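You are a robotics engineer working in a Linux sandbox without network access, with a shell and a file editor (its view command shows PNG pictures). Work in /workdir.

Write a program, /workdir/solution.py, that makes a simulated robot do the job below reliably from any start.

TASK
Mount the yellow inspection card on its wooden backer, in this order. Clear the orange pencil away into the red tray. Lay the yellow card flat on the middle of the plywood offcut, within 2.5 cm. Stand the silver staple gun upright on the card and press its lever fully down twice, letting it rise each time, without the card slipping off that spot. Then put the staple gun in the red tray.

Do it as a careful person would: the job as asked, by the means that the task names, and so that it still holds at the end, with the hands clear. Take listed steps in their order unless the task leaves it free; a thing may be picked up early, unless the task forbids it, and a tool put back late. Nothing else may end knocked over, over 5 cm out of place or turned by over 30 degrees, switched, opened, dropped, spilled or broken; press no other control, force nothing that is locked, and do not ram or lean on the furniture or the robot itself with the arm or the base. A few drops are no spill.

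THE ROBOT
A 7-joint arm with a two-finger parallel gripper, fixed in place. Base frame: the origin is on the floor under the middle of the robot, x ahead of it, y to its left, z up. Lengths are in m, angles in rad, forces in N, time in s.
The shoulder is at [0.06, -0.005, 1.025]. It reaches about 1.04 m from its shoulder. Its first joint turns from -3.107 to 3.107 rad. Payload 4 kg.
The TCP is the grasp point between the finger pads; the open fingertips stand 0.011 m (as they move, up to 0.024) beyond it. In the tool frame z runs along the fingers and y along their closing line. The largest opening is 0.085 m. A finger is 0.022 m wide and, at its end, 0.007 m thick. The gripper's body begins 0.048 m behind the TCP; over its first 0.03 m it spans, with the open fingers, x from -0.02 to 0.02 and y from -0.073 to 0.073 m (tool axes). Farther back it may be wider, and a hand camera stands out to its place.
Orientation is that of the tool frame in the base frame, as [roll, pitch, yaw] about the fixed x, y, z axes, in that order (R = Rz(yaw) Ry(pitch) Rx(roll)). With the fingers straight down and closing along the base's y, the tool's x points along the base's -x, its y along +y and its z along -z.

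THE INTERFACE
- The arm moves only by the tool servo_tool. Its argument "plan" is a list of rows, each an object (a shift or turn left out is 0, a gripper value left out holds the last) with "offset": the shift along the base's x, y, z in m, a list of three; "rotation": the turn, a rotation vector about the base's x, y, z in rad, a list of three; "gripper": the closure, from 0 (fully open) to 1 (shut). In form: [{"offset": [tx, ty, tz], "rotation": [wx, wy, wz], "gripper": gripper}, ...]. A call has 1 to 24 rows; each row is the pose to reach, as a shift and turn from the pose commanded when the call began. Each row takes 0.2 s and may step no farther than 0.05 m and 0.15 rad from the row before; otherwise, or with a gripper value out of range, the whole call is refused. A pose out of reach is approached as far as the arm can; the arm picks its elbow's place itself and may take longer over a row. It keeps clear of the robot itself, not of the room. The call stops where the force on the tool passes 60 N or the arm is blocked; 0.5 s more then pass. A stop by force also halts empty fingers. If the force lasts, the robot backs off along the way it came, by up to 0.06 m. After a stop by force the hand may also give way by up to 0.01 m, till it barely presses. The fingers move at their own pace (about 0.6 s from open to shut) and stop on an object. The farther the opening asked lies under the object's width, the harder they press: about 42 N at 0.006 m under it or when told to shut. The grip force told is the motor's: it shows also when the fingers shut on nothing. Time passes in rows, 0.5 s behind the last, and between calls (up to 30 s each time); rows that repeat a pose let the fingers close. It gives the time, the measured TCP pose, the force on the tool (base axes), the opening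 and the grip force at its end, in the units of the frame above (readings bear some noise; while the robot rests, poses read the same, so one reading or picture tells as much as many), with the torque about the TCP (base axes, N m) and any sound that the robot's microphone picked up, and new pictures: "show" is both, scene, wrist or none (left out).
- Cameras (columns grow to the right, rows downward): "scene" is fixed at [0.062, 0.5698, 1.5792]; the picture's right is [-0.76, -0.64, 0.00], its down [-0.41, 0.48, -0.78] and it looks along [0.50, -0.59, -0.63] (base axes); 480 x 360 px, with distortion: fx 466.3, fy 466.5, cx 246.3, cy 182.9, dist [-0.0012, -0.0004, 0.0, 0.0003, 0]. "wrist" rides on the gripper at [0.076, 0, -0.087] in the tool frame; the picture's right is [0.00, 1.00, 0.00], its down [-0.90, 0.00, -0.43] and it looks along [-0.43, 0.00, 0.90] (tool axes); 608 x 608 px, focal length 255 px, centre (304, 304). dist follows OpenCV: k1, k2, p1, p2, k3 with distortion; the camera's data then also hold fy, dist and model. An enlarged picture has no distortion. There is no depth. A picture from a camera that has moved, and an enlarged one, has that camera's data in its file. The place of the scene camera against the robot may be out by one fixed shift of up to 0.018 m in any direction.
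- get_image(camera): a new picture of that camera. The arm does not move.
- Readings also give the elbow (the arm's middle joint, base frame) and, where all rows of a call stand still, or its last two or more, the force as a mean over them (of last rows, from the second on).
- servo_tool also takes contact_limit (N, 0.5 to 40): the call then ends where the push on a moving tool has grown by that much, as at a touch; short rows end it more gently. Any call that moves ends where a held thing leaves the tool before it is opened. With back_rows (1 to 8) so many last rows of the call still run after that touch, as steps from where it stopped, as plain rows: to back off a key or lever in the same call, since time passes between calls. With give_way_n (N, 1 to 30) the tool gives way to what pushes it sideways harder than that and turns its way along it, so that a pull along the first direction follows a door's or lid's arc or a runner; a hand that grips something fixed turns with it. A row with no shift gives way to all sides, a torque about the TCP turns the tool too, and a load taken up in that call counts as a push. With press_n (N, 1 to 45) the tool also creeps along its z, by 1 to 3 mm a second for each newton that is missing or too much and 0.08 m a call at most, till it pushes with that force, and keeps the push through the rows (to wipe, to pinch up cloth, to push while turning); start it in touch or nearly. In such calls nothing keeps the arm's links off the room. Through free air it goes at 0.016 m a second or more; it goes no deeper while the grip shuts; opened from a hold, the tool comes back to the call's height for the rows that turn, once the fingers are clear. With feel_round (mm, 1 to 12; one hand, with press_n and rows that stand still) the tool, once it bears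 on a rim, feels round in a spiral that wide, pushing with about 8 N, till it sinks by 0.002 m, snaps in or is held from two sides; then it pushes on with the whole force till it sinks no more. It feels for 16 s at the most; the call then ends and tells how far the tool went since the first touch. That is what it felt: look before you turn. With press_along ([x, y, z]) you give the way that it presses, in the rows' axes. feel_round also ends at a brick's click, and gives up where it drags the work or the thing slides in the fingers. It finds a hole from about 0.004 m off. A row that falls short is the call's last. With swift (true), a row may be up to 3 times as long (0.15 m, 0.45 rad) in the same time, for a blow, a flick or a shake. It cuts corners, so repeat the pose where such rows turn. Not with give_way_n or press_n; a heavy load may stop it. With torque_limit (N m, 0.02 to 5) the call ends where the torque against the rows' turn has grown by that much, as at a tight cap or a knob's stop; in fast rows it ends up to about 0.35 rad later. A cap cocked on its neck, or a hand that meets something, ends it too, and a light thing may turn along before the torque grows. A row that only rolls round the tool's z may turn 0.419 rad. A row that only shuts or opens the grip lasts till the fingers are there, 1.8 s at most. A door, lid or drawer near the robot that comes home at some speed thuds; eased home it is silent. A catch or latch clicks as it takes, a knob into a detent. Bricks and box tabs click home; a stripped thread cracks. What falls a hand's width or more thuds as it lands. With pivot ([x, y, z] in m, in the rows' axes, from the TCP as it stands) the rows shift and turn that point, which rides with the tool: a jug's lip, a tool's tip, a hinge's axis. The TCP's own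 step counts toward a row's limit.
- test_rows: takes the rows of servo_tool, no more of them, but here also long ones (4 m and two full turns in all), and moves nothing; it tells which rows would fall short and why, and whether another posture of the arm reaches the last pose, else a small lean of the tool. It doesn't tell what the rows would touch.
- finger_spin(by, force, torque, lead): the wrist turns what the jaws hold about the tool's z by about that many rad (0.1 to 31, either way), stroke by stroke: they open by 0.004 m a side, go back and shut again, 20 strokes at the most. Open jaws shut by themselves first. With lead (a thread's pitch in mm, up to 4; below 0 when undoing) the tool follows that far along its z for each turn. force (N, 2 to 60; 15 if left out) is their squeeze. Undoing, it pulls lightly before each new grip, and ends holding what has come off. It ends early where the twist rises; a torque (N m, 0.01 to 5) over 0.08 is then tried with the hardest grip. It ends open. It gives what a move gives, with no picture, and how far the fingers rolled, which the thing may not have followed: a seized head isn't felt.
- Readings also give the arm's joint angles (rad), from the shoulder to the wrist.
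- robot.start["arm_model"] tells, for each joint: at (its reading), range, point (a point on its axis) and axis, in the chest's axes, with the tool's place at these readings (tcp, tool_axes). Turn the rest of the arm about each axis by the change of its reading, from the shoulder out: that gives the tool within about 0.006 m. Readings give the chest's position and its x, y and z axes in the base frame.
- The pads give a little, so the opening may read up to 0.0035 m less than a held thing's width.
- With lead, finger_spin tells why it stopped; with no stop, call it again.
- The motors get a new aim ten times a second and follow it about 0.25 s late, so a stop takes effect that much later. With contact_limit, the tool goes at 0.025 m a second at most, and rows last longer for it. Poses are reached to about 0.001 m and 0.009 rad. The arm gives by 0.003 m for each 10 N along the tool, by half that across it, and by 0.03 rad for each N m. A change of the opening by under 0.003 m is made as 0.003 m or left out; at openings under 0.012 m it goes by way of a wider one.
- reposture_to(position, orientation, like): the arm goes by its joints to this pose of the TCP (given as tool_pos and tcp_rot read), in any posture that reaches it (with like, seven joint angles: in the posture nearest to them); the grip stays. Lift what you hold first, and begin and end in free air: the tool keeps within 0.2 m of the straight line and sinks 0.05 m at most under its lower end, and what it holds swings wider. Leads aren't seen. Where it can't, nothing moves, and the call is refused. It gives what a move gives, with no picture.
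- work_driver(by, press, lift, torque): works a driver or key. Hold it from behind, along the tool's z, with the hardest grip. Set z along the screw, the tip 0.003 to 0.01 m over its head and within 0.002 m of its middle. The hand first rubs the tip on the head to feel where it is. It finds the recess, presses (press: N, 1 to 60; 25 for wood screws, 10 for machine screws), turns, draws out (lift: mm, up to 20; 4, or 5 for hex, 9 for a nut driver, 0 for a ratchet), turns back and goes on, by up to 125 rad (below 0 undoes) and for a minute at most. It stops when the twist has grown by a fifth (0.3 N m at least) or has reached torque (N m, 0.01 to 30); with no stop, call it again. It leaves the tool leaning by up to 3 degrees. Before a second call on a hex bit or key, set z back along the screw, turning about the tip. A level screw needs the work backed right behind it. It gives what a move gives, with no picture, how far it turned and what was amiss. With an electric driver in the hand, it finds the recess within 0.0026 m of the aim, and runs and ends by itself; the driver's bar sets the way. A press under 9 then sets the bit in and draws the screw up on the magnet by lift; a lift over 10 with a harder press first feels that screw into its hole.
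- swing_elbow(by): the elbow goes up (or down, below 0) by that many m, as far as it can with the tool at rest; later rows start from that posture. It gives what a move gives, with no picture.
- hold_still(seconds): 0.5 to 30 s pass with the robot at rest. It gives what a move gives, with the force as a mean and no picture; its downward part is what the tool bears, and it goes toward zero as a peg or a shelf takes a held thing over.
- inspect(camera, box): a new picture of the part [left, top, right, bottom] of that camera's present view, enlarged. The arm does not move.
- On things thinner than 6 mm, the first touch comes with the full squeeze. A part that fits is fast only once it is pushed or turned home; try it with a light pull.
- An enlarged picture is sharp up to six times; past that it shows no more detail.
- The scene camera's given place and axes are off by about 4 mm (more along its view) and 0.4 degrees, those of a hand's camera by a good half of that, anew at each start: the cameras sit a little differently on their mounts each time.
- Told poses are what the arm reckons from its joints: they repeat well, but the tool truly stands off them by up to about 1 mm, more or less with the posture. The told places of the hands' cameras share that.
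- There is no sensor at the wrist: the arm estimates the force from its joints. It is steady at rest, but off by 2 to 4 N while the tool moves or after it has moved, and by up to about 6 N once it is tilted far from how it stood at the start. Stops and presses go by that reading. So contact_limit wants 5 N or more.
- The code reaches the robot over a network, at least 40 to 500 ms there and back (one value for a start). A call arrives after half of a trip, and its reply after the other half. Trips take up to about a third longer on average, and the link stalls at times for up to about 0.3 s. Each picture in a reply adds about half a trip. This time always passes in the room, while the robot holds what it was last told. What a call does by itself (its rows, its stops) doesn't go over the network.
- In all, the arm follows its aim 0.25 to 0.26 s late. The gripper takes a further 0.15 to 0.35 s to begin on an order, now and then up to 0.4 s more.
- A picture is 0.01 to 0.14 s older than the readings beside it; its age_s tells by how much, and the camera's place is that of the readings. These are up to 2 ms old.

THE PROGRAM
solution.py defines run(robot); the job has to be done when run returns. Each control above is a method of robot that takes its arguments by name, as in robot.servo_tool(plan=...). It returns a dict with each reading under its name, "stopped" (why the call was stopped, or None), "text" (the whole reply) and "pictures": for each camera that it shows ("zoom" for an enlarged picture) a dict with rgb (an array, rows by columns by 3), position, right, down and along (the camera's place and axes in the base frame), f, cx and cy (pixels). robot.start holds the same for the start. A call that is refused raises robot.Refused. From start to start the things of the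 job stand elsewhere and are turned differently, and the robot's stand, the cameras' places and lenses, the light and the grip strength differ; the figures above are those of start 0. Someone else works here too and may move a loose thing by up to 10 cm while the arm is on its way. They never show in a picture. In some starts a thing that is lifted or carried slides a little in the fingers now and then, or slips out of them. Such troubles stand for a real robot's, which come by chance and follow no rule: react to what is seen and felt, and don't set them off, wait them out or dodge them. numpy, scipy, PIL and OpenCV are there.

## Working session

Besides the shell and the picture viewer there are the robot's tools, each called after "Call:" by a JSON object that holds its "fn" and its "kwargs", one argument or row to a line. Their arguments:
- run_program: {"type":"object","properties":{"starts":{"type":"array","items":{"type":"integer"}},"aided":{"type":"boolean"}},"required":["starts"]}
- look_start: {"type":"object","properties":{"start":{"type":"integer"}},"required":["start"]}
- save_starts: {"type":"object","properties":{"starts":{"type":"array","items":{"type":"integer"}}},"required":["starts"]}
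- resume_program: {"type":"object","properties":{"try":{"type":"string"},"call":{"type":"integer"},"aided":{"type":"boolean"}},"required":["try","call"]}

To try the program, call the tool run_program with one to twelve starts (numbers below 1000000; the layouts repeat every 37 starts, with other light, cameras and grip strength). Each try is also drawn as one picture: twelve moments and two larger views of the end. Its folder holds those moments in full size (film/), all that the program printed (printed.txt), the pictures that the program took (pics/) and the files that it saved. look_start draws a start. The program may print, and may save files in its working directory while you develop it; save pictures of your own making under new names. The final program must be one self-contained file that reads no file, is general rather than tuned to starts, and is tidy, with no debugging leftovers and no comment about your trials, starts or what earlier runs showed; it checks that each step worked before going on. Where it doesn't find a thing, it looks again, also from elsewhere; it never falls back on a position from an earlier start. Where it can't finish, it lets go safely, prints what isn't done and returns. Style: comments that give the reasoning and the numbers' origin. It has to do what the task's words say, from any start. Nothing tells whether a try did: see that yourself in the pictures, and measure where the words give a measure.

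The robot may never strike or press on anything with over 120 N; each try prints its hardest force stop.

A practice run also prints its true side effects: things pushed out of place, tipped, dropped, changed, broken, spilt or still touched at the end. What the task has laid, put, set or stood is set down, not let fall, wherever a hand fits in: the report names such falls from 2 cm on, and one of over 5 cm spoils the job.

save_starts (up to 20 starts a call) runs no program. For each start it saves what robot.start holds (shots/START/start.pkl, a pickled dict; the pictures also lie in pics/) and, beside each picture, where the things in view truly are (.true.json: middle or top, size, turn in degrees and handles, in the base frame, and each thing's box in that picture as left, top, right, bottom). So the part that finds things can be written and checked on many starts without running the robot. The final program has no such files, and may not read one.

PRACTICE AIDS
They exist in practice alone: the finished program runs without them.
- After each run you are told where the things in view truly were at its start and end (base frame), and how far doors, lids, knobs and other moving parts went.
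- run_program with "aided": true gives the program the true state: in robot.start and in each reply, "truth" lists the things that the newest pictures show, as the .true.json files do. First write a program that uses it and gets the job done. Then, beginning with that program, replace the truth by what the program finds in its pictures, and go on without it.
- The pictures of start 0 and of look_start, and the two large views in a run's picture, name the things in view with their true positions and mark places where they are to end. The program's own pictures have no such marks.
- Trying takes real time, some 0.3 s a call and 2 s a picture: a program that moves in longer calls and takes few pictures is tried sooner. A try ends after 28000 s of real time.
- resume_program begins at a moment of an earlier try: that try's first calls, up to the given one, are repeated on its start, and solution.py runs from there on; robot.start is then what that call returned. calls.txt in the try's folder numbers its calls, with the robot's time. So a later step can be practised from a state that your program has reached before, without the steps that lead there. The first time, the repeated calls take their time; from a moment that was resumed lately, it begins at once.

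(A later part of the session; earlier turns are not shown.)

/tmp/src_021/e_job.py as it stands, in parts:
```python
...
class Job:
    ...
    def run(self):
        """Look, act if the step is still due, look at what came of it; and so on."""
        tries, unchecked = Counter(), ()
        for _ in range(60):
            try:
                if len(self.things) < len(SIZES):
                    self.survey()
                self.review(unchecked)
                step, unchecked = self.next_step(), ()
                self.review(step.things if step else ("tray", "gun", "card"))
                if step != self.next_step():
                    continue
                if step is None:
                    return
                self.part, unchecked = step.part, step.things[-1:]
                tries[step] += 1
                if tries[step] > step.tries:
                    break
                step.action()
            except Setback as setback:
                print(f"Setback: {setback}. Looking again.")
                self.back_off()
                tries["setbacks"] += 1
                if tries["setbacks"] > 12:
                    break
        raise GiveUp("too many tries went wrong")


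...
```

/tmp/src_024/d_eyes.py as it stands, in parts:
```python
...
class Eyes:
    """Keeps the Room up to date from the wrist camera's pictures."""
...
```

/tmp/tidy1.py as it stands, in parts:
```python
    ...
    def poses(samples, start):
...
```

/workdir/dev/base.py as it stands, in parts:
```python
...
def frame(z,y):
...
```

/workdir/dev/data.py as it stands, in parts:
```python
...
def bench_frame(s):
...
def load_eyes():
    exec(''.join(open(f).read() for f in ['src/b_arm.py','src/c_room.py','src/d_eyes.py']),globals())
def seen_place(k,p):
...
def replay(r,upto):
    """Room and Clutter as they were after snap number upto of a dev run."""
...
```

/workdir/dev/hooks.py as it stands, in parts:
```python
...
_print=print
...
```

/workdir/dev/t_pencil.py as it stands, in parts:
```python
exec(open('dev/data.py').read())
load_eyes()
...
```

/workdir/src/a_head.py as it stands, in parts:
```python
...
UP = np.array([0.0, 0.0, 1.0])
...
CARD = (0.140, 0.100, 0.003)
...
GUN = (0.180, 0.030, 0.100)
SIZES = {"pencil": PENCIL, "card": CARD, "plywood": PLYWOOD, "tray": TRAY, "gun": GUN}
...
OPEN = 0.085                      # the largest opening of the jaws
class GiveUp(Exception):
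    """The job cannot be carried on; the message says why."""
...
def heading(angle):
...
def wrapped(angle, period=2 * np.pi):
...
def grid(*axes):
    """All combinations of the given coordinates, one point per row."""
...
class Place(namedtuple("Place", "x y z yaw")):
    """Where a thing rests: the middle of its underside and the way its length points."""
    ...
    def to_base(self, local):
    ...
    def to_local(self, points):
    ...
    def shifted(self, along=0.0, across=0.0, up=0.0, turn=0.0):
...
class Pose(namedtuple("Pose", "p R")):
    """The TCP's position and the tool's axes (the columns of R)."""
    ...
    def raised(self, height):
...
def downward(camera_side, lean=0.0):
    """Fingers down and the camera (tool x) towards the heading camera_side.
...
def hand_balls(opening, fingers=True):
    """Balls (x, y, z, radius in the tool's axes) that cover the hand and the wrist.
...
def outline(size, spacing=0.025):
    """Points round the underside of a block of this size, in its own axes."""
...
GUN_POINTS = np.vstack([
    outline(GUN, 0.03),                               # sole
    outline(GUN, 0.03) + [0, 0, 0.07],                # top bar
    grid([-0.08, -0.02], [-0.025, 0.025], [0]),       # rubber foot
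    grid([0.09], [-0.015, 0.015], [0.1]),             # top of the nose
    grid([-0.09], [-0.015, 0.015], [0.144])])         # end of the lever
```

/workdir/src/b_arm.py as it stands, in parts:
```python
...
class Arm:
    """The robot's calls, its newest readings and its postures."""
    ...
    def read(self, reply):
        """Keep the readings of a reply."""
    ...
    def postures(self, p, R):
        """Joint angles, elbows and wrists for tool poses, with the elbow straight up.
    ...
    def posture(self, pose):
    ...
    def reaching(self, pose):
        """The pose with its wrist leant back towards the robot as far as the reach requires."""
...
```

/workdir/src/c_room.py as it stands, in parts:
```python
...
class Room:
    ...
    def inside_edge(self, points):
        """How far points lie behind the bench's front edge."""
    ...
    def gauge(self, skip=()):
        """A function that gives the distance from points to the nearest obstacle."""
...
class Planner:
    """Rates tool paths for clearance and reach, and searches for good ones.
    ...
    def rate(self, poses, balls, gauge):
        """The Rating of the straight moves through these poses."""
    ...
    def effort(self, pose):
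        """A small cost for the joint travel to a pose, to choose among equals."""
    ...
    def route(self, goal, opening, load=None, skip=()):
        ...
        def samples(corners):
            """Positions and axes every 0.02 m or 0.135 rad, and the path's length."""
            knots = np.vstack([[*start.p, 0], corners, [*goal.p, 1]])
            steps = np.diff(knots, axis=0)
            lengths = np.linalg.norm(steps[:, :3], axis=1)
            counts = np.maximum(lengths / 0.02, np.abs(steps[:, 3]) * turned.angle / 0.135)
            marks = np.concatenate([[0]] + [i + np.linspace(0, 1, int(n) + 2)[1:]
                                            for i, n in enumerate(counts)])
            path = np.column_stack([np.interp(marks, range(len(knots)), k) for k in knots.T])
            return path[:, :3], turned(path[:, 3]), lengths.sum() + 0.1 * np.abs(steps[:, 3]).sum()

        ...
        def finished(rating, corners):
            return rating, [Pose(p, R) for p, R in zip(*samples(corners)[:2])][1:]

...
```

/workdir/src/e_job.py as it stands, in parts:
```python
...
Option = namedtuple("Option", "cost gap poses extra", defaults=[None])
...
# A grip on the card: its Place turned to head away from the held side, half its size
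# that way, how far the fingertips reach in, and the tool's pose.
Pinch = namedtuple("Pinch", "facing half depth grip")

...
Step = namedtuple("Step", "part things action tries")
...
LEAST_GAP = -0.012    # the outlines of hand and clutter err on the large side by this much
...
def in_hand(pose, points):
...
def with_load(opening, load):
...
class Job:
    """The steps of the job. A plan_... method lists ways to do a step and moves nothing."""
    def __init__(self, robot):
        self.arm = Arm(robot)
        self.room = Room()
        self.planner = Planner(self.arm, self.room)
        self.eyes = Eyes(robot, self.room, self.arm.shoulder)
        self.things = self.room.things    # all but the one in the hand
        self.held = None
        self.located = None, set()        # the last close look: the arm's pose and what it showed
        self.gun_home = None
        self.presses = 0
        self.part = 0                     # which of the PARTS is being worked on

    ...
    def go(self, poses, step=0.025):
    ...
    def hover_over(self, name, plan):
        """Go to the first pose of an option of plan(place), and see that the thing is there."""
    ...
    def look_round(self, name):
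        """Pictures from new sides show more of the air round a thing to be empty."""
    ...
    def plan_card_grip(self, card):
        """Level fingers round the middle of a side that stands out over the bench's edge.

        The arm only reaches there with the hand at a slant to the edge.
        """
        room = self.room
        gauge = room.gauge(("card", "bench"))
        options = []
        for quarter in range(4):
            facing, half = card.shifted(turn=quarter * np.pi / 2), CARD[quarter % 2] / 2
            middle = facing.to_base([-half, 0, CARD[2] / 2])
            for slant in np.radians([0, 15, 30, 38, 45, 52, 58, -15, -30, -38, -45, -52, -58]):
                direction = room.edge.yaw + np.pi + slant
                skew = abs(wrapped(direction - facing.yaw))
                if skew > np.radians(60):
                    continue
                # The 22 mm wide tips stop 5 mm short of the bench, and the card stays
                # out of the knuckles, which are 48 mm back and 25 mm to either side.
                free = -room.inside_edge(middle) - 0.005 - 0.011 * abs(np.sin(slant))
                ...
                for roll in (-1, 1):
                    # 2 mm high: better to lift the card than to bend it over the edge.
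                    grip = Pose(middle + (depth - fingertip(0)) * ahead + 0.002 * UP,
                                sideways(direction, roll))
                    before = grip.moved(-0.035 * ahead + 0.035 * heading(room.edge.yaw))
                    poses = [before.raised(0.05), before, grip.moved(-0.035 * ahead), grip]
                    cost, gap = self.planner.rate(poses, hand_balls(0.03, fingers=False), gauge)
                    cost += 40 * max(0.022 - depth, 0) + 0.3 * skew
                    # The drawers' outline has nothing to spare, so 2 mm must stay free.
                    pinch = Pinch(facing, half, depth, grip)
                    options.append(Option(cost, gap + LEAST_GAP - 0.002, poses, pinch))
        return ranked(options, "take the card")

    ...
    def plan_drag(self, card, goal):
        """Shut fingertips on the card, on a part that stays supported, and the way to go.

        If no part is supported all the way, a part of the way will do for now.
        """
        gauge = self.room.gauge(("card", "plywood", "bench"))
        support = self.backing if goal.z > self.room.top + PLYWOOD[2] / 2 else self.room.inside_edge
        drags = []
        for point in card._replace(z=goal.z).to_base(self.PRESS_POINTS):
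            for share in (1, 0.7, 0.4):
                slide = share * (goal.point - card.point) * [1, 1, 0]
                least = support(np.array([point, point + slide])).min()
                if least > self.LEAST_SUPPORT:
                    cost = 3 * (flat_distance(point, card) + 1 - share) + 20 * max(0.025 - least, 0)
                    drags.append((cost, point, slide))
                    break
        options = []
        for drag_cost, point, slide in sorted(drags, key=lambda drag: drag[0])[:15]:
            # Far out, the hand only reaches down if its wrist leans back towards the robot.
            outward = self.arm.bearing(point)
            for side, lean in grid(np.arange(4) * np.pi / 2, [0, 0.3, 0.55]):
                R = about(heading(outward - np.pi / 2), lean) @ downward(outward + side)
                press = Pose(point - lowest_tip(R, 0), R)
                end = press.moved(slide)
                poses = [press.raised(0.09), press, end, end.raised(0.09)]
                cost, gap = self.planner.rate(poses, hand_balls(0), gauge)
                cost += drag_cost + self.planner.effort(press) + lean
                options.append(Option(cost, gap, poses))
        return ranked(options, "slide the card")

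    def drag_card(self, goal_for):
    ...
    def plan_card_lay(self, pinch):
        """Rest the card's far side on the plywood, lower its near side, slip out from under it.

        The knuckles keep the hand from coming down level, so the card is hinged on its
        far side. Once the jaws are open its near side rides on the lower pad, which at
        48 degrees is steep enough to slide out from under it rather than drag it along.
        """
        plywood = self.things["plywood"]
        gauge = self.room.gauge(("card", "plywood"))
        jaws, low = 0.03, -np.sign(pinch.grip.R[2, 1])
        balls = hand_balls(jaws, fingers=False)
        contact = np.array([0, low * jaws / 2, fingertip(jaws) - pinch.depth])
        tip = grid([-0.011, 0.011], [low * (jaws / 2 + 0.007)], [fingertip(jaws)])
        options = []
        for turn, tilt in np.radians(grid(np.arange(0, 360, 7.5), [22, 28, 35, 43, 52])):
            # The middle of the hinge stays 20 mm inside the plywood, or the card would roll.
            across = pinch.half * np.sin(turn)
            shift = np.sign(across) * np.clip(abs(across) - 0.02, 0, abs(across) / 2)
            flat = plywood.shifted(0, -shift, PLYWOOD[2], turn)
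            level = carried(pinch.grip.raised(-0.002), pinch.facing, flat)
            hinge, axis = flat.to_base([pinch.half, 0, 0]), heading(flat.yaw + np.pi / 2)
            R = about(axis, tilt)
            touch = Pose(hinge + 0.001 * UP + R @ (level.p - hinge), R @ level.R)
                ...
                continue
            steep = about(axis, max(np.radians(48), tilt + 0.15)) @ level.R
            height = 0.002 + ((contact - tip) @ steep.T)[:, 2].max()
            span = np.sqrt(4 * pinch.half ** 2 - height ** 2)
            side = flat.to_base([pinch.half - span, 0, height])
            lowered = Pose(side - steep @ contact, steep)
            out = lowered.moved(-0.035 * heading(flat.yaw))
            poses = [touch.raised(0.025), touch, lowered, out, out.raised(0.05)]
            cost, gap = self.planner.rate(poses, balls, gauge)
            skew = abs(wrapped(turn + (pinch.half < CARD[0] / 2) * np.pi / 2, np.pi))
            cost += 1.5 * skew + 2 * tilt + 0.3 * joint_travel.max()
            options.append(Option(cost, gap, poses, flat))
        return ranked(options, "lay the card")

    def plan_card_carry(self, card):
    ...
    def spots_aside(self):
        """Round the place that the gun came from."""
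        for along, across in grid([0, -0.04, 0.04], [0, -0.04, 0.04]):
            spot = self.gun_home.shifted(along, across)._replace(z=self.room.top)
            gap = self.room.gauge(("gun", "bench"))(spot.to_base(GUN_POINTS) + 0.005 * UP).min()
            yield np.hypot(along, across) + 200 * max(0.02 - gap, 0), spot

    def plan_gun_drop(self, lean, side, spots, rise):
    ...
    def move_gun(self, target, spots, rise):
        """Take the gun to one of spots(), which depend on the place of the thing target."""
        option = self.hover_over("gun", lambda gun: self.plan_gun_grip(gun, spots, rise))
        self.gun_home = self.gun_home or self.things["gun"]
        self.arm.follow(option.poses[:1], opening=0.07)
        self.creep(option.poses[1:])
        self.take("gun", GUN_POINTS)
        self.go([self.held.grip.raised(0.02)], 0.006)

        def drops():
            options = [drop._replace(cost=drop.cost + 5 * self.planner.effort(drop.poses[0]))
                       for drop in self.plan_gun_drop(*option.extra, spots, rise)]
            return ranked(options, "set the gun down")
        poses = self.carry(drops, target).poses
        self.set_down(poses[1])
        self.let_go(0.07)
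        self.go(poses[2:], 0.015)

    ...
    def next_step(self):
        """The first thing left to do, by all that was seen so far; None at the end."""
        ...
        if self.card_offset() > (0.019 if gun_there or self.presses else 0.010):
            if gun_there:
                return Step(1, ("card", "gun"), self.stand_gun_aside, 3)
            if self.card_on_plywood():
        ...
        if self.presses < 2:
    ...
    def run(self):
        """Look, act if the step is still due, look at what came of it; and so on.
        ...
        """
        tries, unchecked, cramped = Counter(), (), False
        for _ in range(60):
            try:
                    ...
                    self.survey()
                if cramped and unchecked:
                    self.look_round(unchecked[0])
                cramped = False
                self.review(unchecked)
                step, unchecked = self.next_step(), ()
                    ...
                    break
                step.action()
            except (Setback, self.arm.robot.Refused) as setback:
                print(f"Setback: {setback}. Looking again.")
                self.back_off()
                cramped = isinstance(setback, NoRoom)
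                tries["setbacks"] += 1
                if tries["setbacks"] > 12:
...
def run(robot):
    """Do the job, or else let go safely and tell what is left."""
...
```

```bash
cd /workdir && cat > dev/mkhulls.py <<'E'
exec(open('dev/data.py').read()); load_eyes()
H=[]
for r in sorted(glob.glob('runs/026*')):
    s=int(r.split('start')[1]); room,c,D=replay(r,13)
    H.append((s,tuple(bench_frame(s)),room.clutter,tuple(room.edge),room.end,room.top)); print(s,room.edge,room.end)
pickle.dump(H,open('/tmp/hulls.pkl','wb'))
E
python3 dev/mkhulls.py | cut -c1-200
cat > dev/synth.py <<'E'
"""Kinematic dry run of the job on made-up layouts."""
import sys,traceback,inspect
exec(open('dev/data.py').read()); load_eyes(); exec(open('src/e_job.py').read())
H=pickle.load(open('/tmp/hulls.pkl','rb')); START=pickle.load(open('shots/0/start.pkl','rb'))
class Refused(Exception): pass
class Rb: start=START; Refused=Refused
def setp(arm,pose): arm.pose=Pose(np.array(pose.p),np.array(pose.R)); arm.joints=arm.posture(arm.pose); arm.stopped=None
def servo(self,shifts,rotations=None,opening=None,**o):
    R=self.pose.R if rotations is None else Rotation.from_rotvec(rotations[-1]).as_matrix()@self.pose.R
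    setp(self,Pose(self.pose.p+np.array(shifts[-1]),R))
    if opening is not None: self.opening=opening
    return True
def follow(self,poses,step=0.025,opening=None,**o):
    setp(self,poses[-1])
    if opening is not None: self.opening=opening
    return True
def feel(self,goal,step=0.002,springy=False):
    who=inspect.stack(0)[1].function
    setp(self,goal.raised({'creep':0,'move_pencil':0.024,'set_down':0.03,'drag_card':0.009}.get(who,0))); return who!='creep'
def grip(self,opening):
    f=inspect.stack(0)[1]
    self.opening={'pencil':0.014,'card':0.003,'gun':0.036}[f.frame.f_locals['name']] if f.function=='take' else opening
    setp(self,self.pose)
Arm.servo,Arm.follow,Arm.feel,Arm.grip=servo,follow,feel,grip
Eyes.look=lambda self,*names,held=None:set(names); Eyes.felt=lambda *a:None
def press(self): self.hover_over('gun',self.plan_press); self.presses+=1
Job.press_lever=press
LOG=[]
_reach=Job.reach
def reach(self,options,skip=()):
    o=_reach(self,options,skip); LOG.append((inspect.stack(0)[1].function,STEP[0],o.gap)); return o
Job.reach=reach
_route=Planner.route
def route(self,*a,**k):
    r=_route(self,*a,**k)
    if r[0].gap>LEAST_GAP: LOG.append(('route',STEP[0],r[0].gap))
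    return r
Planner.route=route
STEP=['']; SEQ=[]
for n,c in dict(move_pencil='P',slide_card_to_edge='e',centre_card='c',move_card='C',stand_gun_on_card='G',stand_gun_aside='a',press_lever='l',put_gun_away='T').items():
    def w(self,f=getattr(Job,n),c=c): STEP[0]=c; SEQ.append(c); f(self)
    setattr(Job,n,w)
MSG=[]; _print=print
def make(seed):
    g=np.random.default_rng(seed); rot=g.random()<0.1
    s,o0,(corner,cell,field),edge,end,top=H[0] if rot else H[g.integers(1,len(H))]
    o0=Place(*o0); o=o0 if rot else Place(g.choice([0,0,0.05]),g.choice([-0.05,0,0,0.05]),0,0)
    d=o.point-o0.point
    job=Job(Rb()); room=job.room; room.top=top; room.clutter=corner+d,cell,field
    room.edge=Place(*(np.array(edge[:3])+d),edge[3]); room.end=end; job.eyes.top_doubt=0.005
    at=lambda x,y,a,z=0:Place(*o.to_base([x,y,top+z]),o.yaw+np.radians(a))
    T=room.things; T['plywood']=at(0.42,-0.019,-112); T['pencil']=at(0.42,-0.019,-90,0.018)
    for k in ('tray','gun','card'):
        for _ in range(2000):
            if k=='tray': p=at(g.uniform(0.43,0.8),g.uniform(0.235,0.3),g.normal(0,9)+180*g.integers(2))
            if k=='gun':
                p=at(g.uniform(0.56,0.65),g.uniform(-0.14,0.09),g.uniform(0,360)) if g.random()<0.85 else at(g.uniform(0.37,0.6),g.uniform(0.0,0.3),g.uniform(0,360))
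            if k=='card': p=at(g.uniform(0.85,0.91) if rot else g.uniform(0.58,0.9),g.uniform(-0.165,-0.12) if g.random()<0.85 else g.uniform(-0.12,-0.07),0 if g.random()<0.8 else g.uniform(-30,30))
            P=p.to_base(np.vstack([GUN_POINTS,outline(GUN,0.01)]) if k=='gun' else np.vstack([outline(SIZES[k],0.01),outline(SIZES[k],0.01)+SIZES[k][2]*UP]))+0.002*UP
            if room.gauge(('bench',))(P).min()>{'gun':0.01,'card':0.008,'tray':0.005}[k] and room.inside_edge(P).min()>-0.015: break
        T[k]=p
    if not rot: setp(job.arm,Pose(np.array([0.5,0,1.25]),downward(0)))
    else: setp(job.arm,Pose(np.array([0.4,0,1.25]),downward(0)))
    job.arm.opening=OPEN
    f=lambda k:"%.3f %6.3f %4.0f"%(*o.to_local(T[k].point)[:2],np.degrees(wrapped(T[k].yaw-o.yaw)))
    return job,f"o {o.x:.2f} {o.y:5.2f} card {f('card')} gun {f('gun')} tray {f('tray')}"
def print(*a,**k): MSG.append(' '.join(map(str,a)))
if __name__=='__main__' and len(sys.argv)>1:
  for seed in eval(sys.argv[1]):
    job,txt=make(seed); LOG.clear(); SEQ.clear(); MSG.clear(); t=time.time(); res='ok'
    job.look_round=lambda n:(_ for _ in ()).throw(GiveUp('cramped')) if len(MSG)>2 else None
    try: job.run()
    except GiveUp as e: res='FAIL'
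    except Exception as e: res='CRASH '+traceback.format_exc()[-300:]
    w=min([l for l in LOG if not (l[0]=='move_card')],key=lambda l:l[2])
    _print(seed,res,''.join(SEQ),txt,'gap %.0f'%(w[2]*1000),w[:2],sorted(set(m[9:-16] for m in MSG)),'%.0fs'%(time.time()-t),flush=True)
E
OMP_NUM_THREADS=1 python3 dev/synth.py 'range(4)'
```

```text
317 Place(x=np.float64(0.3029831897252608), y=np.float64(-0.3825133539092147), z=np.float64(0.880809000736484), yaw=np.float64(3.1420726535897927)) -0.5799999999999997
320 Place(x=np.float64(0.7859249407236379), y=np.float64(-0.1998013511410024), z=np.float64(0.8814090007364841), yaw=np.float64(4.708788980384689)) -0.4299999999999998
321 Place(x=np.float64(0.7042367581026296), y=np.float64(-0.1977932104627645), z=np.float64(0.8806090007364841), yaw=np.float64(4.715268980384689)) -0.4099999999999998
322 Place(x=np.float64(0.7775687228709544), y=np.float64(-0.14717861354517836), z=np.float64(0.8815090007364841), yaw=np.float64(4.715988980384689)) -0.47999999999999976
323 Place(x=np.float64(0.6366263359281362), y=np.float64(-0.2514991963675851), z=np.float64(0.8814090007364841), yaw=np.float64(4.714788980384689)) -0.2899999999999999
324 Place(x=np.float64(0.8165836228129257), y=np.float64(-0.19652610298097148), z=np.float64(0.8806090007364841), yaw=np.float64(4.70566898038469)) -0.5199999999999998
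325 Place(x=np.float64(0.8250243698381587), y=np.float64(-0.20143647114143215), z=np.float64(0.880809000736484), yaw=np.float64(4.71118898038469)) -0.5199999999999998
326 Place(x=np.float64(0.7378382959786771), y=np.float64(-0.20059836884469193), z=np.float64(0.8809090007364841), yaw=np.float64(4.715028980384689)) -0.4299999999999998
327 Place(x=np.float64(0.664826689454298), y=np.float64(-0.24829042100596854), z=np.float64(0.8817090007364841), yaw=np.float64(4.70806898038469)) -0.3599999999999999
328 Place(x=np.float64(0.7064051391466032), y=np.float64(-0.19873473775206926), z=np.float64(0.8812090007364841), yaw=np.float64(4.7167089803846896)) -0.4099999999999998
329 Place(x=np.float64(0.6660173755332801), y=np.float64(-0.1479976875157692), z=np.float64(0.8804090007364841), yaw=np.float64(4.71766898038469)) -0.3699999999999999
330 Place(x=np.float64(0.7745780169565466), y=np.float64(-0.20101258328864993), z=np.float64(0.8805090007364841), yaw=np.float64(4.707242395344804)) -0.47999999999999976Traceback (most recent call last):
  File "/workdir/dev/synth.py", line 75, in <module>
    w=min([l for l in LOG if not (l[0]=='move_card')],key=lambda l:l[2])
ValueError: min() iterable argument is empty
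```

```bash
cd /workdir && sed -i "s/if not (l\[0\]=='move_card')\],key/if not (l[0]=='move_card')]+[('','',1)],key/" dev/synth.py && OMP_NUM_THREADS=1 python3 dev/synth.py 'range(3)'
```

```text
0 FAIL  o 0.00  0.00 card 0.620 -0.136    0 gun 0.587 -0.043   10 tray 0.442  0.282   -7 gap 1000 ('', '') ['no free way'] 27s
1 FAIL  o 0.05 -0.05 card 0.821 -0.150    0 gun 0.597 -0.014   10 tray 0.781  0.255    4 gap 1000 ('', '') ['no free way'] 29s
2 FAIL  o 0.00  0.00 card 0.715 -0.121    0 gun 0.574 -0.040 -119 tray 0.500  0.239    3 gap 1000 ('', '') ['no free way'] 22s
```

```bash
cd /workdir && python3 - <<'E'
s=open('dev/synth.py').read()
a=s.index("    if not rot: setp"); b=s.index("    job.arm.opening=OPEN")
s=s[:a]+"    setp(job.arm,Pose(job.arm.shoulder+0.37*heading(0)+0.25*UP,downward(0,-0.5)))\n"+s[b:]
open('dev/synth.py','w').write(s)
E
export OMP_NUM_THREADS=1; (timeout 540 python3 dev/synth.py 'range(0,200,2)' > /tmp/s0.txt & timeout 540 python3 dev/synth.py 'range(1,200,2)' > /tmp/s1.txt; wait); cat /tmp/s0.txt /tmp/s1.txt | wc -l;  cat /tmp/s0.txt /tmp/s1.txt | sort -n | awk '$2!="ok" || $0!~/\[\]/ || $20<3' | cut -c1-220
```

```text
79
0 ok PeCcGllT o 0.00  0.00 card 0.620 -0.136    0 gun 0.587 -0.043   10 tray 0.442  0.282   -7 gap -2 ('route', 'C') [] 19s
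3 ok PeCcGllT o 0.50  0.50 card 0.876 -0.132  -13 gun 0.570 -0.050 -174 tray 0.590  0.266   -2 gap -1 ('route', 'G') [] 19s
7 ok PeCcGllT o 0.05  0.00 card 0.776 -0.163    0 gun 0.585 -0.081  160 tray 0.513  0.255  171 gap 2 ('route', 'C') [] 14s
9 ok PeCcGllT o 0.00 -0.05 card 0.806 -0.132    0 gun 0.648  0.040  114 tray 0.609  0.239   -0 gap -5 ('hover_over', 'G') [] 12s
11 ok PeCcGllT o 0.00  0.00 card 0.698 -0.135    0 gun 0.572  0.078 -136 tray 0.441  0.245  175 gap 2 ('route', 'C') [] 17s
12 FAIL Peee o 0.05 -0.05 card 0.883 -0.138    0 gun 0.609 -0.115   93 tray 0.496  0.258  -11 gap 6 ('carry', 'P') ['no room to slide the card to the edge'] 2s
13 FAIL Peee o 0.05 -0.05 card 0.842 -0.142    0 gun 0.633 -0.121  158 tray 0.527  0.240 -177 gap 6 ('carry', 'P') ['no room to slide the card to the edge'] 3s
14 ok PeCcGllT o 0.00 -0.05 card 0.865 -0.146    0 gun 0.647 -0.071  167 tray 0.702  0.261    1 gap -4 ('hover_over', 'e') [] 11s
15 ok PeeCcGllT o 0.05 -0.05 card 0.865 -0.155    0 gun 0.591 -0.035   -9 tray 0.447  0.272   -5 gap 1 ('route', 'C') [] 18s
28 FAIL Peee o 0.05  0.05 card 0.733 -0.121   24 gun 0.562 -0.106  124 tray 0.442  0.238 -172 gap 6 ('carry', 'P') ['no room to slide the card to the edge'] 3s
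31 ok PeCcGllT o 0.00  0.00 card 0.716 -0.152    0 gun 0.649  0.022   76 tray 0.449  0.246 -170 gap 0 ('hover_over', 'G') [] 14s
34 ok PeCGllT o 0.50  0.50 card 0.851 -0.123    0 gun 0.575 -0.027  -21 tray 0.605  0.254  178 gap -5 ('route', 'C') [] 21s
36 ok PeCcGllT o 0.00  0.00 card 0.668 -0.146    0 gun 0.562 -0.034 -158 tray 0.552  0.262   -5 gap -1 ('route', 'C') [] 18s
41 ok PeCcGllT o 0.05  0.00 card 0.693 -0.125    0 gun 0.575  0.062   53 tray 0.533  0.273  178 gap -3 ('route', 'C') [] 14s
43 ok PeCcGllT o 0.00  0.00 card 0.848 -0.143    6 gun 0.560 -0.069  -17 tray 0.708  0.252  173 gap -11 ('route', 'C') [] 11s
47 ok PeCcGllT o 0.05  0.00 card 0.883 -0.133    0 gun 0.623 -0.014  105 tray 0.656  0.239 -174 gap -6 ('route', 'e') [] 9s
50 ok PeCcGllT o 0.05  0.05 card 0.585 -0.146    0 gun 0.649 -0.007  -39 tray 0.454  0.271 -178 gap -8 ('hover_over', 'G') [] 16s
55 FAIL Peee o 0.05 -0.05 card 0.894 -0.146    0 gun 0.645 -0.124  177 tray 0.515  0.267    0 gap 6 ('carry', 'P') ['no room to slide the card to the edge'] 3s
59 FAIL Peee o 0.05  0.00 card 0.837 -0.154    0 gun 0.648 -0.116  -24 tray 0.570  0.247   -5 gap 6 ('carry', 'P') ['no room to slide the card to the edge'] 3s
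62 FAIL PeCcGGG o 0.05  0.05 card 0.683 -0.164    0 gun 0.635  0.007  -54 tray 0.544  0.243   -9 gap 3 ('route', 'G') ['no free way'] 18s
63 ok PeCcGllT o 0.05  0.05 card 0.738 -0.157    0 gun 0.586 -0.045   -4 tray 0.617  0.248   10 gap 0 ('route', 'C') [] 14s
68 ok PeCcGllT o 0.05  0.00 card 0.706 -0.141    0 gun 0.560 -0.043 -154 tray 0.478  0.269  -13 gap -3 ('route', 'C') [] 13s
71 ok PeCcGllT o 0.00  0.00 card 0.839 -0.151    0 gun 0.578 -0.004   14 tray 0.665  0.248 -175 gap -6 ('route', 'C') [] 13s
72 ok PeCcGllT o 0.00  0.00 card 0.870 -0.134    0 gun 0.565 -0.073  -17 tray 0.472  0.282   -9 gap -6 ('route', 'C') [] 12s
73 ok PeCcGllT o 0.00 -0.05 card 0.605 -0.145    0 gun 0.409  0.253 -100 tray 0.795  0.249    3 gap 2 ('route', 'T') [] 15s
74 ok PeCcGllT o 0.00  0.05 card 0.645 -0.149    0 gun 0.647  0.002   -8 tray 0.678  0.272  177 gap 0 ('hover_over', 'G') [] 15s
75 ok PeCcGllT o 0.00  0.05 card 0.874 -0.124    0 gun 0.649 -0.093  126 tray 0.742  0.261  178 gap -5 ('hover_over', 'e') [] 14s
76 ok PeCcGllT o 0.05  0.00 card 0.865 -0.124    0 gun 0.588 -0.140   11 tray 0.500  0.239    3 gap -7 ('route', 'e') [] 9s
```

```bash
cd /workdir && cat > /tmp/sy1.py <<'E'
import sys; A=sys.argv[1]; sys.argv=sys.argv[:1]
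exec(open('dev/synth.py').read())
def worst(job,poses,balls,skip=()):
    room=job.room; p=np.array([q.p for q in poses]); R=np.array([q.R for q in poses])
    hand=p[:,None]+balls[:,:3]@R.transpose(0,2,1); q,el,wr=job.arm.postures(p,R)
    links=el[:,None]+np.linspace(0,0.8,5)[:,None]*(wr-el)[:,None]
    P=np.concatenate([hand,links],1); rad=np.r_[balls[:,3],[0.05]*5]
    g=room.gauge(skip)(P)-rad; i,j=np.unravel_index(g.argmin(),g.shape); pt=P[i,j]
    who='furniture'
    for k in list(room.things)+['bench']:
        if k not in skip and room.gauge((*skip,k))(pt[None])[0]-rad[j]>g.min()+1e-6: who=k
    c=room.clutter; room.clutter=None
    if room.gauge(skip)(pt[None])[0]-rad[j]>g.min()+1e-6: who='clutter'
    room.clutter=c
    return f"gap {g.min()*1000:.0f} at {i}/{len(p)} ball {j} {np.round(balls[j],3) if j<len(balls) else 'link'} vs {who} pt {np.round(pt,3)}"
_r2=Planner.route
def r3(self,goal,opening,load=None,skip=()):
    r=_r2(self,goal,opening,load,skip)
    if r[0].gap<0.003:
        b=hand_balls(opening) if load is None else with_load(opening,load)
        _print('  ',STEP[0],'held' if load is not None else '','%.3f'%r[0].gap,worst(job,[self.arm.pose]+r[1],b,skip))
    return r
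Planner.route=r3
if __name__=='__main__' and A!='-':
  for seed in eval(A):
    job,txt=make(seed); _print(seed,txt); MSG.clear()
    job.look_round=lambda n:(_ for _ in ()).throw(GiveUp('cramped'))
    try: job.run()
    except GiveUp: _print('FAIL')
E
export OMP_NUM_THREADS=1; (python3 /tmp/sy1.py '[43,71,72,34,68,41]' > /tmp/a0.txt & python3 /tmp/sy1.py '[62,47,76,0,3,36]' > /tmp/a1.txt; wait); cat /tmp/a0.txt /tmp/a1.txt
```

```text
43 o 0.00  0.00 card 0.848 -0.143    6 gun 0.560 -0.069  -17 tray 0.708  0.252  173
   C held -0.011 gap -11 at 32/33 ball 38 [0.015 0.001 0.025 0.   ] vs gun pt [ 0.485 -0.046  0.962]
   C  -0.003 gap -3 at 0/18 ball 18 [ 0.007 -0.018  0.02   0.004] vs gun pt [ 0.486 -0.062  0.99 ]
   G held -0.001 gap -1 at 0/17 ball 31 [-0.092 -0.015  0.098  0.   ] vs card pt [ 0.479 -0.028  0.901]
71 o 0.00  0.00 card 0.839 -0.151    0 gun 0.578 -0.004   14 tray 0.665  0.248 -175
   C held -0.006 gap -6 at 35/36 ball 40 [0.033 0.001 0.034 0.   ] vs gun pt [ 0.501 -0.014  0.972]
   C  0.000 gap 0 at 0/15 ball 18 [ 0.007 -0.018  0.02   0.004] vs gun pt [ 0.494 -0.044  0.989]
   G held -0.001 gap -1 at 0/17 ball 31 [-0.109 -0.015  0.079  0.   ] vs card pt [ 0.487 -0.011  0.901]
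72 o 0.00  0.00 card 0.870 -0.134    0 gun 0.565 -0.073  -17 tray 0.472  0.282   -9
   C held -0.006 gap -6 at 32/33 ball 38 [0.014 0.001 0.026 0.   ] vs gun pt [ 0.485 -0.046  0.962]
   C  -0.006 gap -6 at 0/21 ball 18 [ 0.007 -0.018  0.02   0.004] vs gun pt [ 0.486 -0.063  0.99 ]
   G held -0.001 gap -1 at 0/21 ball 31 [-0.092 -0.015  0.098  0.   ] vs card pt [ 0.483 -0.033  0.901]
34 o 0.50  0.50 card 0.851 -0.123    0 gun 0.575 -0.027  -21 tray 0.605  0.254  178
   C  -1.000 gap 25 at 0/26 ball 15 [ 0.007 -0.063 -0.063  0.011] vs clutter pt [ 0.375 -0.278  1.15 ]
   C held -1.000 gap 12 at 72/75 ball 31 [-0.042  0.001  0.114  0.   ] vs gun pt [0.498 0.025 0.96 ]
   C held -0.005 gap -5 at 38/39 ball 47 [0.074 0.001 0.005 0.   ] vs gun pt [0.493 0.007 0.984]
   G held -0.001 gap -1 at 0/20 ball 30 [ 0.078 -0.015  0.11   0.   ] vs card pt [0.49  0.015 0.901]
68 o 0.05  0.00 card 0.706 -0.141    0 gun 0.560 -0.043 -154 tray 0.478  0.269  -13
   C  -0.003 gap -3 at 0/22 ball 29 [0.007 0.018 0.02  0.004] vs gun pt [ 0.532 -0.09   0.965]
41 o 0.05  0.00 card 0.693 -0.125    0 gun 0.575  0.062   53 tray 0.533  0.273  178
   C held -0.003 gap -3 at 20/21 ball 42 [0.055 0.001 0.042 0.   ] vs gun pt [ 0.568 -0.005  0.971]
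62 o 0.05  0.05 card 0.683 -0.164    0 gun 0.635  0.007  -54 tray 0.544  0.243   -9
   G  0.003 gap 3 at 14/15 ball 27 [ 0.007  0.062 -0.04   0.011] vs clutter pt [0.738 0.08  1.112]
   G held -1.000 gap 6 at 0/14 ball 1 [ 0.     0.    -0.145  0.045] vs clutter pt [0.714 0.017 1.129]
   G held -1.000 gap 6 at 0/36 ball 1 [ 0.     0.    -0.145  0.045] vs clutter pt [0.714 0.017 1.129]
   G held -1.000 gap 7 at 0/9 ball 25 [ 0.007  0.053 -0.077  0.012] vs clutter pt [0.743 0.067 1.115]
FAIL
47 o 0.05  0.00 card 0.883 -0.133    0 gun 0.623 -0.014  105 tray 0.656  0.239 -174
   e  -0.006 gap -6 at 10/11 ball 9 [-0.007 -0.057 -0.087  0.012] vs clutter pt [ 0.83  -0.068  1.071]
76 o 0.05  0.00 card 0.865 -0.124    0 gun 0.588 -0.140   11 tray 0.500  0.239    3
   e  -0.007 gap -7 at 16/17 ball 9 [-0.007 -0.057 -0.087  0.012] vs clutter pt [ 0.84  -0.06   1.071]
0 o 0.00  0.00 card 0.620 -0.136    0 gun 0.587 -0.043   10 tray 0.442  0.282   -7
   C  -0.002 gap -2 at 0/14 ball 29 [0.007 0.018 0.02  0.004] vs gun pt [ 0.501 -0.076  0.964]
3 o 0.50  0.50 card 0.876 -0.132  -13 gun 0.570 -0.050 -174 tray 0.590  0.266   -2
   G held -0.001 gap -1 at 0/15 ball 42 [0.096 0.015 0.066 0.   ] vs card pt [0.455 0.021 0.901]
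36 o 0.00  0.00 card 0.668 -0.146    0 gun 0.562 -0.034 -158 tray 0.552  0.262   -5
   C held -0.001 gap -1 at 25/26 ball 40 [0.037 0.001 0.028 0.   ] vs gun pt [ 0.494 -0.046  0.962]
   C  0.003 gap 3 at 0/15 ball 29 [0.007 0.018 0.02  0.004] vs gun pt [ 0.481 -0.087  0.964]
   G held 0.002 gap 2 at 0/12 ball 42 [-0.096 -0.015  0.066  0.   ] vs card pt [ 0.473 -0.053  0.901]
```

```bash
cd /workdir && cat > /tmp/sy2.py <<'E'
import sys; sys.argv=[sys.argv[0],'-']
exec(open('/tmp/sy1.py').read())
for seed in (12,13,28,55,59):
    job,txt=make(seed); _print(seed,txt); room=job.room; card=room.things['card']
    out = (room.inside_edge(card.point) - job.EDGE_MARGIN) * heading(room.edge.yaw)
    gun=room.things['gun']
    for withgun in (1,0):
      if not withgun: del room.things['gun']
      res=[]
      for shift in (-0.2,-0.14,-0.09,-0.05,0,0.05,0.09,0.14):
        slide = out + shift * heading(room.edge.yaw + np.pi / 2)
        spot = Place(*(card.point + slide)[:2], room.top, card.yaw)
        try: a='%.1f'%job.plan_card_grip(spot)[0].cost
        except NoRoom: a='-'
        try: b='%.1f'%job.plan_drag(card,spot)[0].cost
        except NoRoom: b='-'
        res.append(f'{spot.x:.2f}:{a}/{b}')
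      _print('   ',withgun,' '.join(res))
job,txt=make(62); job.look_round=lambda n:(_ for _ in ()).throw(GiveUp('cramped'))
_rs=Planner.route
def r4(self,goal,opening,load=None,skip=()):
    r=_rs(self,goal,opening,load,skip)
    if r[0].gap==-1:
        q=self.arm.postures(np.array([p.p for p in r[1]]),np.array([p.R for p in r[1]]))[0]
        _print(np.round(self.arm.joints,2),np.round(q.min(0),2),np.round(q.max(0),2),np.round(self.arm.low,2),np.round(self.arm.high,2))
    return r
Planner.route=r4
try: job.run()
except GiveUp: pass
E
python3 /tmp/sy2.py
```

```text
12 o 0.05 -0.05 card 0.883 -0.138    0 gun 0.609 -0.115   93 tray 0.496  0.258  -11
    1 0.73:0.5/- 0.79:0.8/- 0.84:-/5.5 0.88:-/1.0 0.93:-/0.9 0.98:-/- 1.02:-/- 1.07:-/-
    0 0.73:0.5/1.1 0.79:0.8/0.9 0.84:-/0.9 0.88:-/0.9 0.93:-/0.9 0.98:-/- 1.02:-/- 1.07:-/-
13 o 0.05 -0.05 card 0.842 -0.142    0 gun 0.633 -0.121  158 tray 0.527  0.240 -177
    1 0.69:0.6/- 0.75:0.8/- 0.80:0.9/- 0.84:-/- 0.89:-/- 0.94:-/6.0 0.98:-/- 1.03:-/-
    0 0.69:0.6/1.1 0.75:0.8/0.8 0.80:0.9/0.8 0.84:-/0.8 0.89:-/0.8 0.94:-/1.0 0.98:-/- 1.03:-/-
28 o 0.05  0.05 card 0.733 -0.121   24 gun 0.562 -0.106  124 tray 0.442  0.238 -172
    1 0.58:0.8/- 0.64:0.7/- 0.69:0.6/- 0.73:-/1.5 0.78:-/1.0 0.83:-/0.6 0.87:-/1.0 0.92:-/2.2
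    0 0.58:0.8/0.3 0.64:0.7/0.3 0.69:0.6/0.3 0.73:-/0.3 0.78:-/0.5 0.83:-/0.5 0.87:-/0.6 0.92:-/0.8
55 o 0.05 -0.05 card 0.894 -0.146    0 gun 0.645 -0.124  177 tray 0.515  0.267    0
    1 0.74:0.8/- 0.80:1.0/- 0.85:-/- 0.89:-/- 0.94:-/- 0.99:-/- 1.03:-/- 1.08:-/-
    0 0.74:0.8/1.0 0.80:1.0/1.0 0.85:-/1.0 0.89:-/1.0 0.94:-/1.3 0.99:-/- 1.03:-/- 1.08:-/-
59 o 0.05  0.00 card 0.837 -0.154    0 gun 0.648 -0.116  -24 tray 0.570  0.247   -5
    1 0.69:0.4/- 0.75:0.6/- 0.80:0.8/- 0.84:0.8/- 0.89:-/2.7 0.94:-/- 0.98:-/- 1.03:-/-
    0 0.69:0.4/1.0 0.75:0.6/0.7 0.80:0.8/0.7 0.84:0.8/0.7 0.89:-/0.7 0.94:-/0.8 0.98:-/- 1.03:-/-
   G  0.003 gap 3 at 14/15 ball 27 [ 0.007  0.062 -0.04   0.011] vs clutter pt [0.738 0.08  1.112]
   G held -1.000 gap 6 at 0/14 ball 1 [ 0.     0.    -0.145  0.045] vs clutter pt [0.714 0.017 1.129]
[-0.02  1.07  0.    0.29 -0.21  1.92  2.17] [-0.09  0.23  0.    0.55 -0.27  1.12  1.39] [-0.03  0.95  0.    1.74 -0.21  1.78  2.12] [-2.95 -2.1  -2.95  0.3  -2.95  0.3  -2.95] [2.95 2.1  2.95 2.43 2.95 1.94 2.95]
   G held -1.000 gap 6 at 0/36 ball 1 [ 0.     0.    -0.145  0.045] vs clutter pt [0.714 0.017 1.129]
[-0.02  1.07  0.    0.29 -0.21  1.92  2.17] [-0.06  0.34  0.    0.49 -0.25  0.98 -2.23] [0.22 0.98 0.   1.57 0.26 1.79 2.07] [-2.95 -2.1  -2.95  0.3  -2.95  0.3  -2.95] [2.95 2.1  2.95 2.43 2.95 1.94 2.95]
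   G held -1.000 gap 7 at 0/9 ball 25 [ 0.007  0.053 -0.077  0.012] vs clutter pt [0.743 0.067 1.115]
[-0.02  1.17  0.   -0.07 -0.24  2.18  2.1 ] [-0.04  0.87  0.   -0.08 -0.24  1.87  2.1 ] [-0.02  1.17  0.    0.55 -0.21  2.19  2.19] [-2.95 -2.1  -2.95  0.3  -2.95  0.3  -2.95] [2.95 2.1  2.95 2.43 2.95 1.94 2.95]
```

```bash
cd /workdir && cp -r src /tmp/src_026 && python3 - <<'E'
def sub(f,a,b):
    s=open(f).read(); assert s.count(a)==1,(f,a,s.count(a)); open(f,'w').write(s.replace(a,b))
J='src/e_job.py'; C='src/c_room.py'
# routes: the start pose is given, only what follows is rated
sub(C,'''            """Positions and axes every 0.02 m or 0.135 rad, and the path's length."""''',
      '''            """Positions and axes every 0.02 m or 0.135 rad after the start; the path's length."""''')
sub(C,'''            marks = np.concatenate([[0]] + [i + np.linspace(0, 1, int(n) + 2)[1:]
                                            for i, n in enumerate(counts)])
''','''            marks = np.concatenate([i + np.linspace(0, 1, int(n) + 2)[1:]
                                    for i, n in enumerate(counts)])
''')
sub(C,'''zip(*samples(corners)[:2])][1:]''','''zip(*samples(corners)[:2])]''')
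sub(J,'''        self.go([self.held.grip.raised(0.02)], 0.006)''','''        self.go([self.arm.reaching(self.held.grip.raised(0.02))], 0.006)''')
# the hover over the card is reached with open jaws
sub(J,'''                cost, gap = self.planner.rate(poses, hand_balls(0), gauge)
                cost += drag_cost + self.planner.effort(press) + lean
                options.append(Option(cost, gap, poses))
''','''                cost, gap = self.planner.rate(poses, hand_balls(0), gauge)
                arrival = self.planner.rate(poses[:1], hand_balls(OPEN), gauge)
                cost += drag_cost + 0.5 * arrival.cost + self.planner.effort(press) + lean
                options.append(Option(cost, min(gap, arrival.gap), poses))
''')
# the card and the fingers keep off the other things while laying
sub(J,'''        balls = hand_balls(jaws, fingers=False)
        contact =''','''        balls = hand_balls(jaws, fingers=False)
        loaded = with_load(jaws, in_hand(pinch.grip, pinch.facing.to_base(
            outline((2 * pinch.half, CARD[0] + CARD[1] - 2 * pinch.half)))))
        others = self.room.gauge(("card", "plywood", "bench"))
        contact =''')
sub(J,'''            cost, gap = self.planner.rate(poses, balls, gauge)
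            skew = abs(wrapped(turn + (pinch.half < CARD[0] / 2) * np.pi / 2, np.pi))
            cost += 1.5 * skew + 2 * tilt + 0.3 * joint_travel.max()
            options.append(Option(cost, gap, poses, flat))
''','''            cost, gap = self.planner.rate(poses, balls, gauge)
            arrival = self.planner.rate(poses[:2], loaded, others)
            skew = abs(wrapped(turn + (pinch.half < CARD[0] / 2) * np.pi / 2, np.pi))
            cost += 0.5 * arrival.cost + 1.5 * skew + 2 * tilt + 0.3 * joint_travel.max()
            options.append(Option(cost, min(gap, arrival.gap + LEAST_GAP), poses, flat))
''')
sub(J,'''        """Round the place that the gun came from."""
        for along, across in grid([0, -0.04, 0.04], [0, -0.04, 0.04]):
            spot = self.gun_home.shifted(along, across)._replace(z=self.room.top)
            gap = self.room.gauge(("gun", "bench"))(spot.to_base(GUN_POINTS) + 0.005 * UP).min()
            yield np.hypot(along, across) + 200 * max(0.02 - gap, 0), spot
''','''        """Free places on the bench, more than a card's width behind its edge."""
        room = self.room
        gauge = room.gauge(("gun", "bench"))
        steps = np.arange(0, 0.3, 0.025)
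        for back, along, turn in grid(0.2 + steps, 0.07 + steps, [0, np.pi]):
            spot = room.edge.shifted(-back, room.end - np.sign(room.end) * along, turn=turn)
            gap = gauge(spot.to_base(GUN_POINTS) + 0.005 * UP).min()
            yield 200 * max(0.02 - gap, 0) + 10 * max(0.08 - gap, 0), spot
''')
sub(J,'''        self.gun_home = self.gun_home or self.things["gun"]
''','')
sub(J,'''        self.gun_home = None
''','''        self.cramped = 0                  # how often in a row no plan had room
''')
sub(J,'''            if gun_there:
                return Step(1, ("card", "gun"), self.stand_gun_aside, 3)''','''            if gun_there or self.cramped == 2:    # the gun is all that may be moved to make room
                return Step(1, ("card", "gun"), self.stand_gun_aside, 3)''')
sub(J,'''        tries, unchecked, cramped = Counter(), (), False
''','''        tries, unchecked = Counter(), ()
''')
sub(J,'''                if cramped and unchecked:
                    self.look_round(unchecked[0])
                cramped = False
''','''                if self.cramped % 2 and unchecked:
                    self.look_round(unchecked[0])
''')
sub(J,'''                step.action()
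''','''                step.action()
                self.cramped = 0
''')
sub(J,'''                cramped = isinstance(setback, NoRoom)
''','''                self.cramped += isinstance(setback, NoRoom)
''')
s=open('dev/synth.py').read()
s=s.replace("if len(MSG)>2 else None","if len(MSG)>4 else None")
open('dev/synth.py','w').write(s)
E
export OMP_NUM_THREADS=1; (python3 dev/synth.py '[12,13,28,55,59,62,47,76,14,75]' > /tmp/s0.txt & python3 dev/synth.py '[43,71,72,34,68,41,0,36,50,9]' > /tmp/s1.txt; wait); cat /tmp/s0.txt /tmp/s1.txt | cut -c1-230
```

```text
12 ok PeeaeCcGllT o 0.05 -0.05 card 0.883 -0.138    0 gun 0.609 -0.115   93 tray 0.496  0.258  -11 gap 6 ('carry', 'P') ['no room to slide the card to the edge'] 19s
13 ok PeeaeCcGllT o 0.05 -0.05 card 0.842 -0.142    0 gun 0.633 -0.121  158 tray 0.527  0.240 -177 gap 6 ('carry', 'P') ['no room to slide the card to the edge'] 18s
28 ok PeeaeCcGllT o 0.05  0.05 card 0.733 -0.121   24 gun 0.562 -0.106  124 tray 0.442  0.238 -172 gap 6 ('carry', 'P') ['no room to slide the card to the edge'] 21s
55 ok PeeaeCcGllT o 0.05 -0.05 card 0.894 -0.146    0 gun 0.645 -0.124  177 tray 0.515  0.267    0 gap 6 ('carry', 'P') ['no room to slide the card to the edge'] 19s
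59 ok PeeaeCcGllT o 0.05  0.00 card 0.837 -0.154    0 gun 0.648 -0.116  -24 tray 0.570  0.247   -5 gap 6 ('carry', 'P') ['no room to slide the card to the edge'] 21s
62 ok PeCcGllT o 0.05  0.05 card 0.683 -0.164    0 gun 0.635  0.007  -54 tray 0.544  0.243   -9 gap 3 ('route', 'G') [] 22s
47 ok PeCcGllT o 0.05  0.00 card 0.883 -0.133    0 gun 0.623 -0.014  105 tray 0.656  0.239 -174 gap 3 ('hover_over', 'e') [] 13s
76 ok PeCcGllT o 0.05  0.00 card 0.865 -0.124    0 gun 0.588 -0.140   11 tray 0.500  0.239    3 gap -7 ('route', 'e') [] 12s
14 ok PeCcGllT o 0.00 -0.05 card 0.865 -0.146    0 gun 0.647 -0.071  167 tray 0.702  0.261    1 gap -6 ('hover_over', 'e') [] 11s
75 ok PeCcGllT o 0.00  0.05 card 0.874 -0.124    0 gun 0.649 -0.093  126 tray 0.742  0.261  178 gap -5 ('hover_over', 'e') [] 14s
43 ok PeCcGllT o 0.00  0.00 card 0.848 -0.143    6 gun 0.560 -0.069  -17 tray 0.708  0.252  173 gap 3 ('carry', 'P') [] 14s
71 ok PeCcGllT o 0.00  0.00 card 0.839 -0.151    0 gun 0.578 -0.004   14 tray 0.665  0.248 -175 gap 6 ('carry', 'P') [] 15s
72 ok PeCcGllT o 0.00  0.00 card 0.870 -0.134    0 gun 0.565 -0.073  -17 tray 0.472  0.282   -9 gap 6 ('carry', 'P') [] 12s
34 ok PeCcGllT o 0.50  0.50 card 0.851 -0.123    0 gun 0.575 -0.027  -21 tray 0.605  0.254  178 gap 3 ('route', 'C') [] 21s
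68 ok PeCcGllT o 0.05  0.00 card 0.706 -0.141    0 gun 0.560 -0.043 -154 tray 0.478  0.269  -13 gap 6 ('carry', 'P') [] 23s
41 ok PeCcGllT o 0.05  0.00 card 0.693 -0.125    0 gun 0.575  0.062   53 tray 0.533  0.273  178 gap 6 ('carry', 'P') [] 20s
0 ok PeCcGllT o 0.00  0.00 card 0.620 -0.136    0 gun 0.587 -0.043   10 tray 0.442  0.282   -7 gap 6 ('carry', 'P') [] 18s
36 ok PeCcGllT o 0.00  0.00 card 0.668 -0.146    0 gun 0.562 -0.034 -158 tray 0.552  0.262   -5 gap 6 ('carry', 'P') [] 19s
50 ok PeCcGllT o 0.05  0.05 card 0.585 -0.146    0 gun 0.649 -0.007  -39 tray 0.454  0.271 -178 gap -8 ('hover_over', 'G') [] 17s
9 ok PeCcGllT o 0.00 -0.05 card 0.806 -0.132    0 gun 0.648  0.040  114 tray 0.609  0.239   -0 gap -5 ('hover_over', 'G') [] 12s
```

```bash
cd /workdir && python3 - <<'E'
def sub(f,a,b):
    s=open(f).read(); assert s.count(a)==1,(f,a,s.count(a)); open(f,'w').write(s.replace(a,b))
J='src/e_job.py'
sub(J,'''# that way, how far the fingertips reach in, and the tool's pose.
Pinch = namedtuple("Pinch", "facing half depth grip")''','''# that way, how far the fingertips reach in, the tool's pose and the card's points in it.
Pinch = namedtuple("Pinch", "facing half depth grip load")''')
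sub(J,'''                    # The drawers' outline has nothing to spare, so 2 mm must stay free.
                    pinch = Pinch(facing, half, depth, grip)
''','''                    pinch = Pinch(facing, half, depth, grip, in_hand(grip, border))
                    # The drawers' outline has nothing to spare, so 2 mm must stay free.
''')
sub(J,'''        gauge = room.gauge(("card", "bench"))
        options = []
        for quarter in range(4):
''','''        gauge = room.gauge(("card", "bench"))
        border = card.to_base(outline(CARD))
        options = []
        for quarter in range(4):
''')
sub(J,'''        gauge = self.room.gauge(("card", "plywood"))
        jaws, low = 0.03, -np.sign(pinch.grip.R[2, 1])
        balls = hand_balls(jaws, fingers=False)
        loaded = with_load(jaws, in_hand(pinch.grip, pinch.facing.to_base(
            outline((2 * pinch.half, CARD[0] + CARD[1] - 2 * pinch.half)))))
        others = self.room.gauge(("card", "plywood", "bench"))
''','''        jaws, low = 0.03, -np.sign(pinch.grip.R[2, 1])
        # Card and fingers may come down to the wood; the rest of the hand may not.
        hand = hand_balls(jaws, fingers=False), self.room.gauge(("card", "plywood"))
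        loaded = with_load(jaws, pinch.load), self.room.gauge(("card", "plywood", "bench"))
''')
sub(J,'''            cost, gap = self.planner.rate(poses, balls, gauge)
            arrival = self.planner.rate(poses[:2], loaded, others)
''','''            cost, gap = self.planner.rate(poses, *hand)
            arrival = self.planner.rate(poses[:2], *loaded)
''')
sub(J,'''            if gun_there or self.cramped == 2:    # the gun is all that may be moved to make room
''','''            # If the card twice finds no room, the gun is all that may be moved to make some.
            if gun_there or self.cramped % 3 == 2:
''')
sub(J,'''if self.cramped % 2 and unchecked:''','''if self.cramped and unchecked:''')
E
awk 'length>100' src/*.py; export OMP_NUM_THREADS=1; (python3 dev/synth.py 'range(100,300,2)' > /tmp/s0.txt & python3 dev/synth.py 'range(101,300,2)' > /tmp/s1.txt; wait); cat /tmp/s0.txt /tmp/s1.txt | wc -l;  cat /tmp/s0.txt /tmp/s1.txt | sort -n | awk '$2!="ok" || $0!~/\[\]/ || $20<0' | cut -c1-220
```

```text
Still running in the background as job /tmp/bash_jobs.1000/77301671945b (pid 9017).
```

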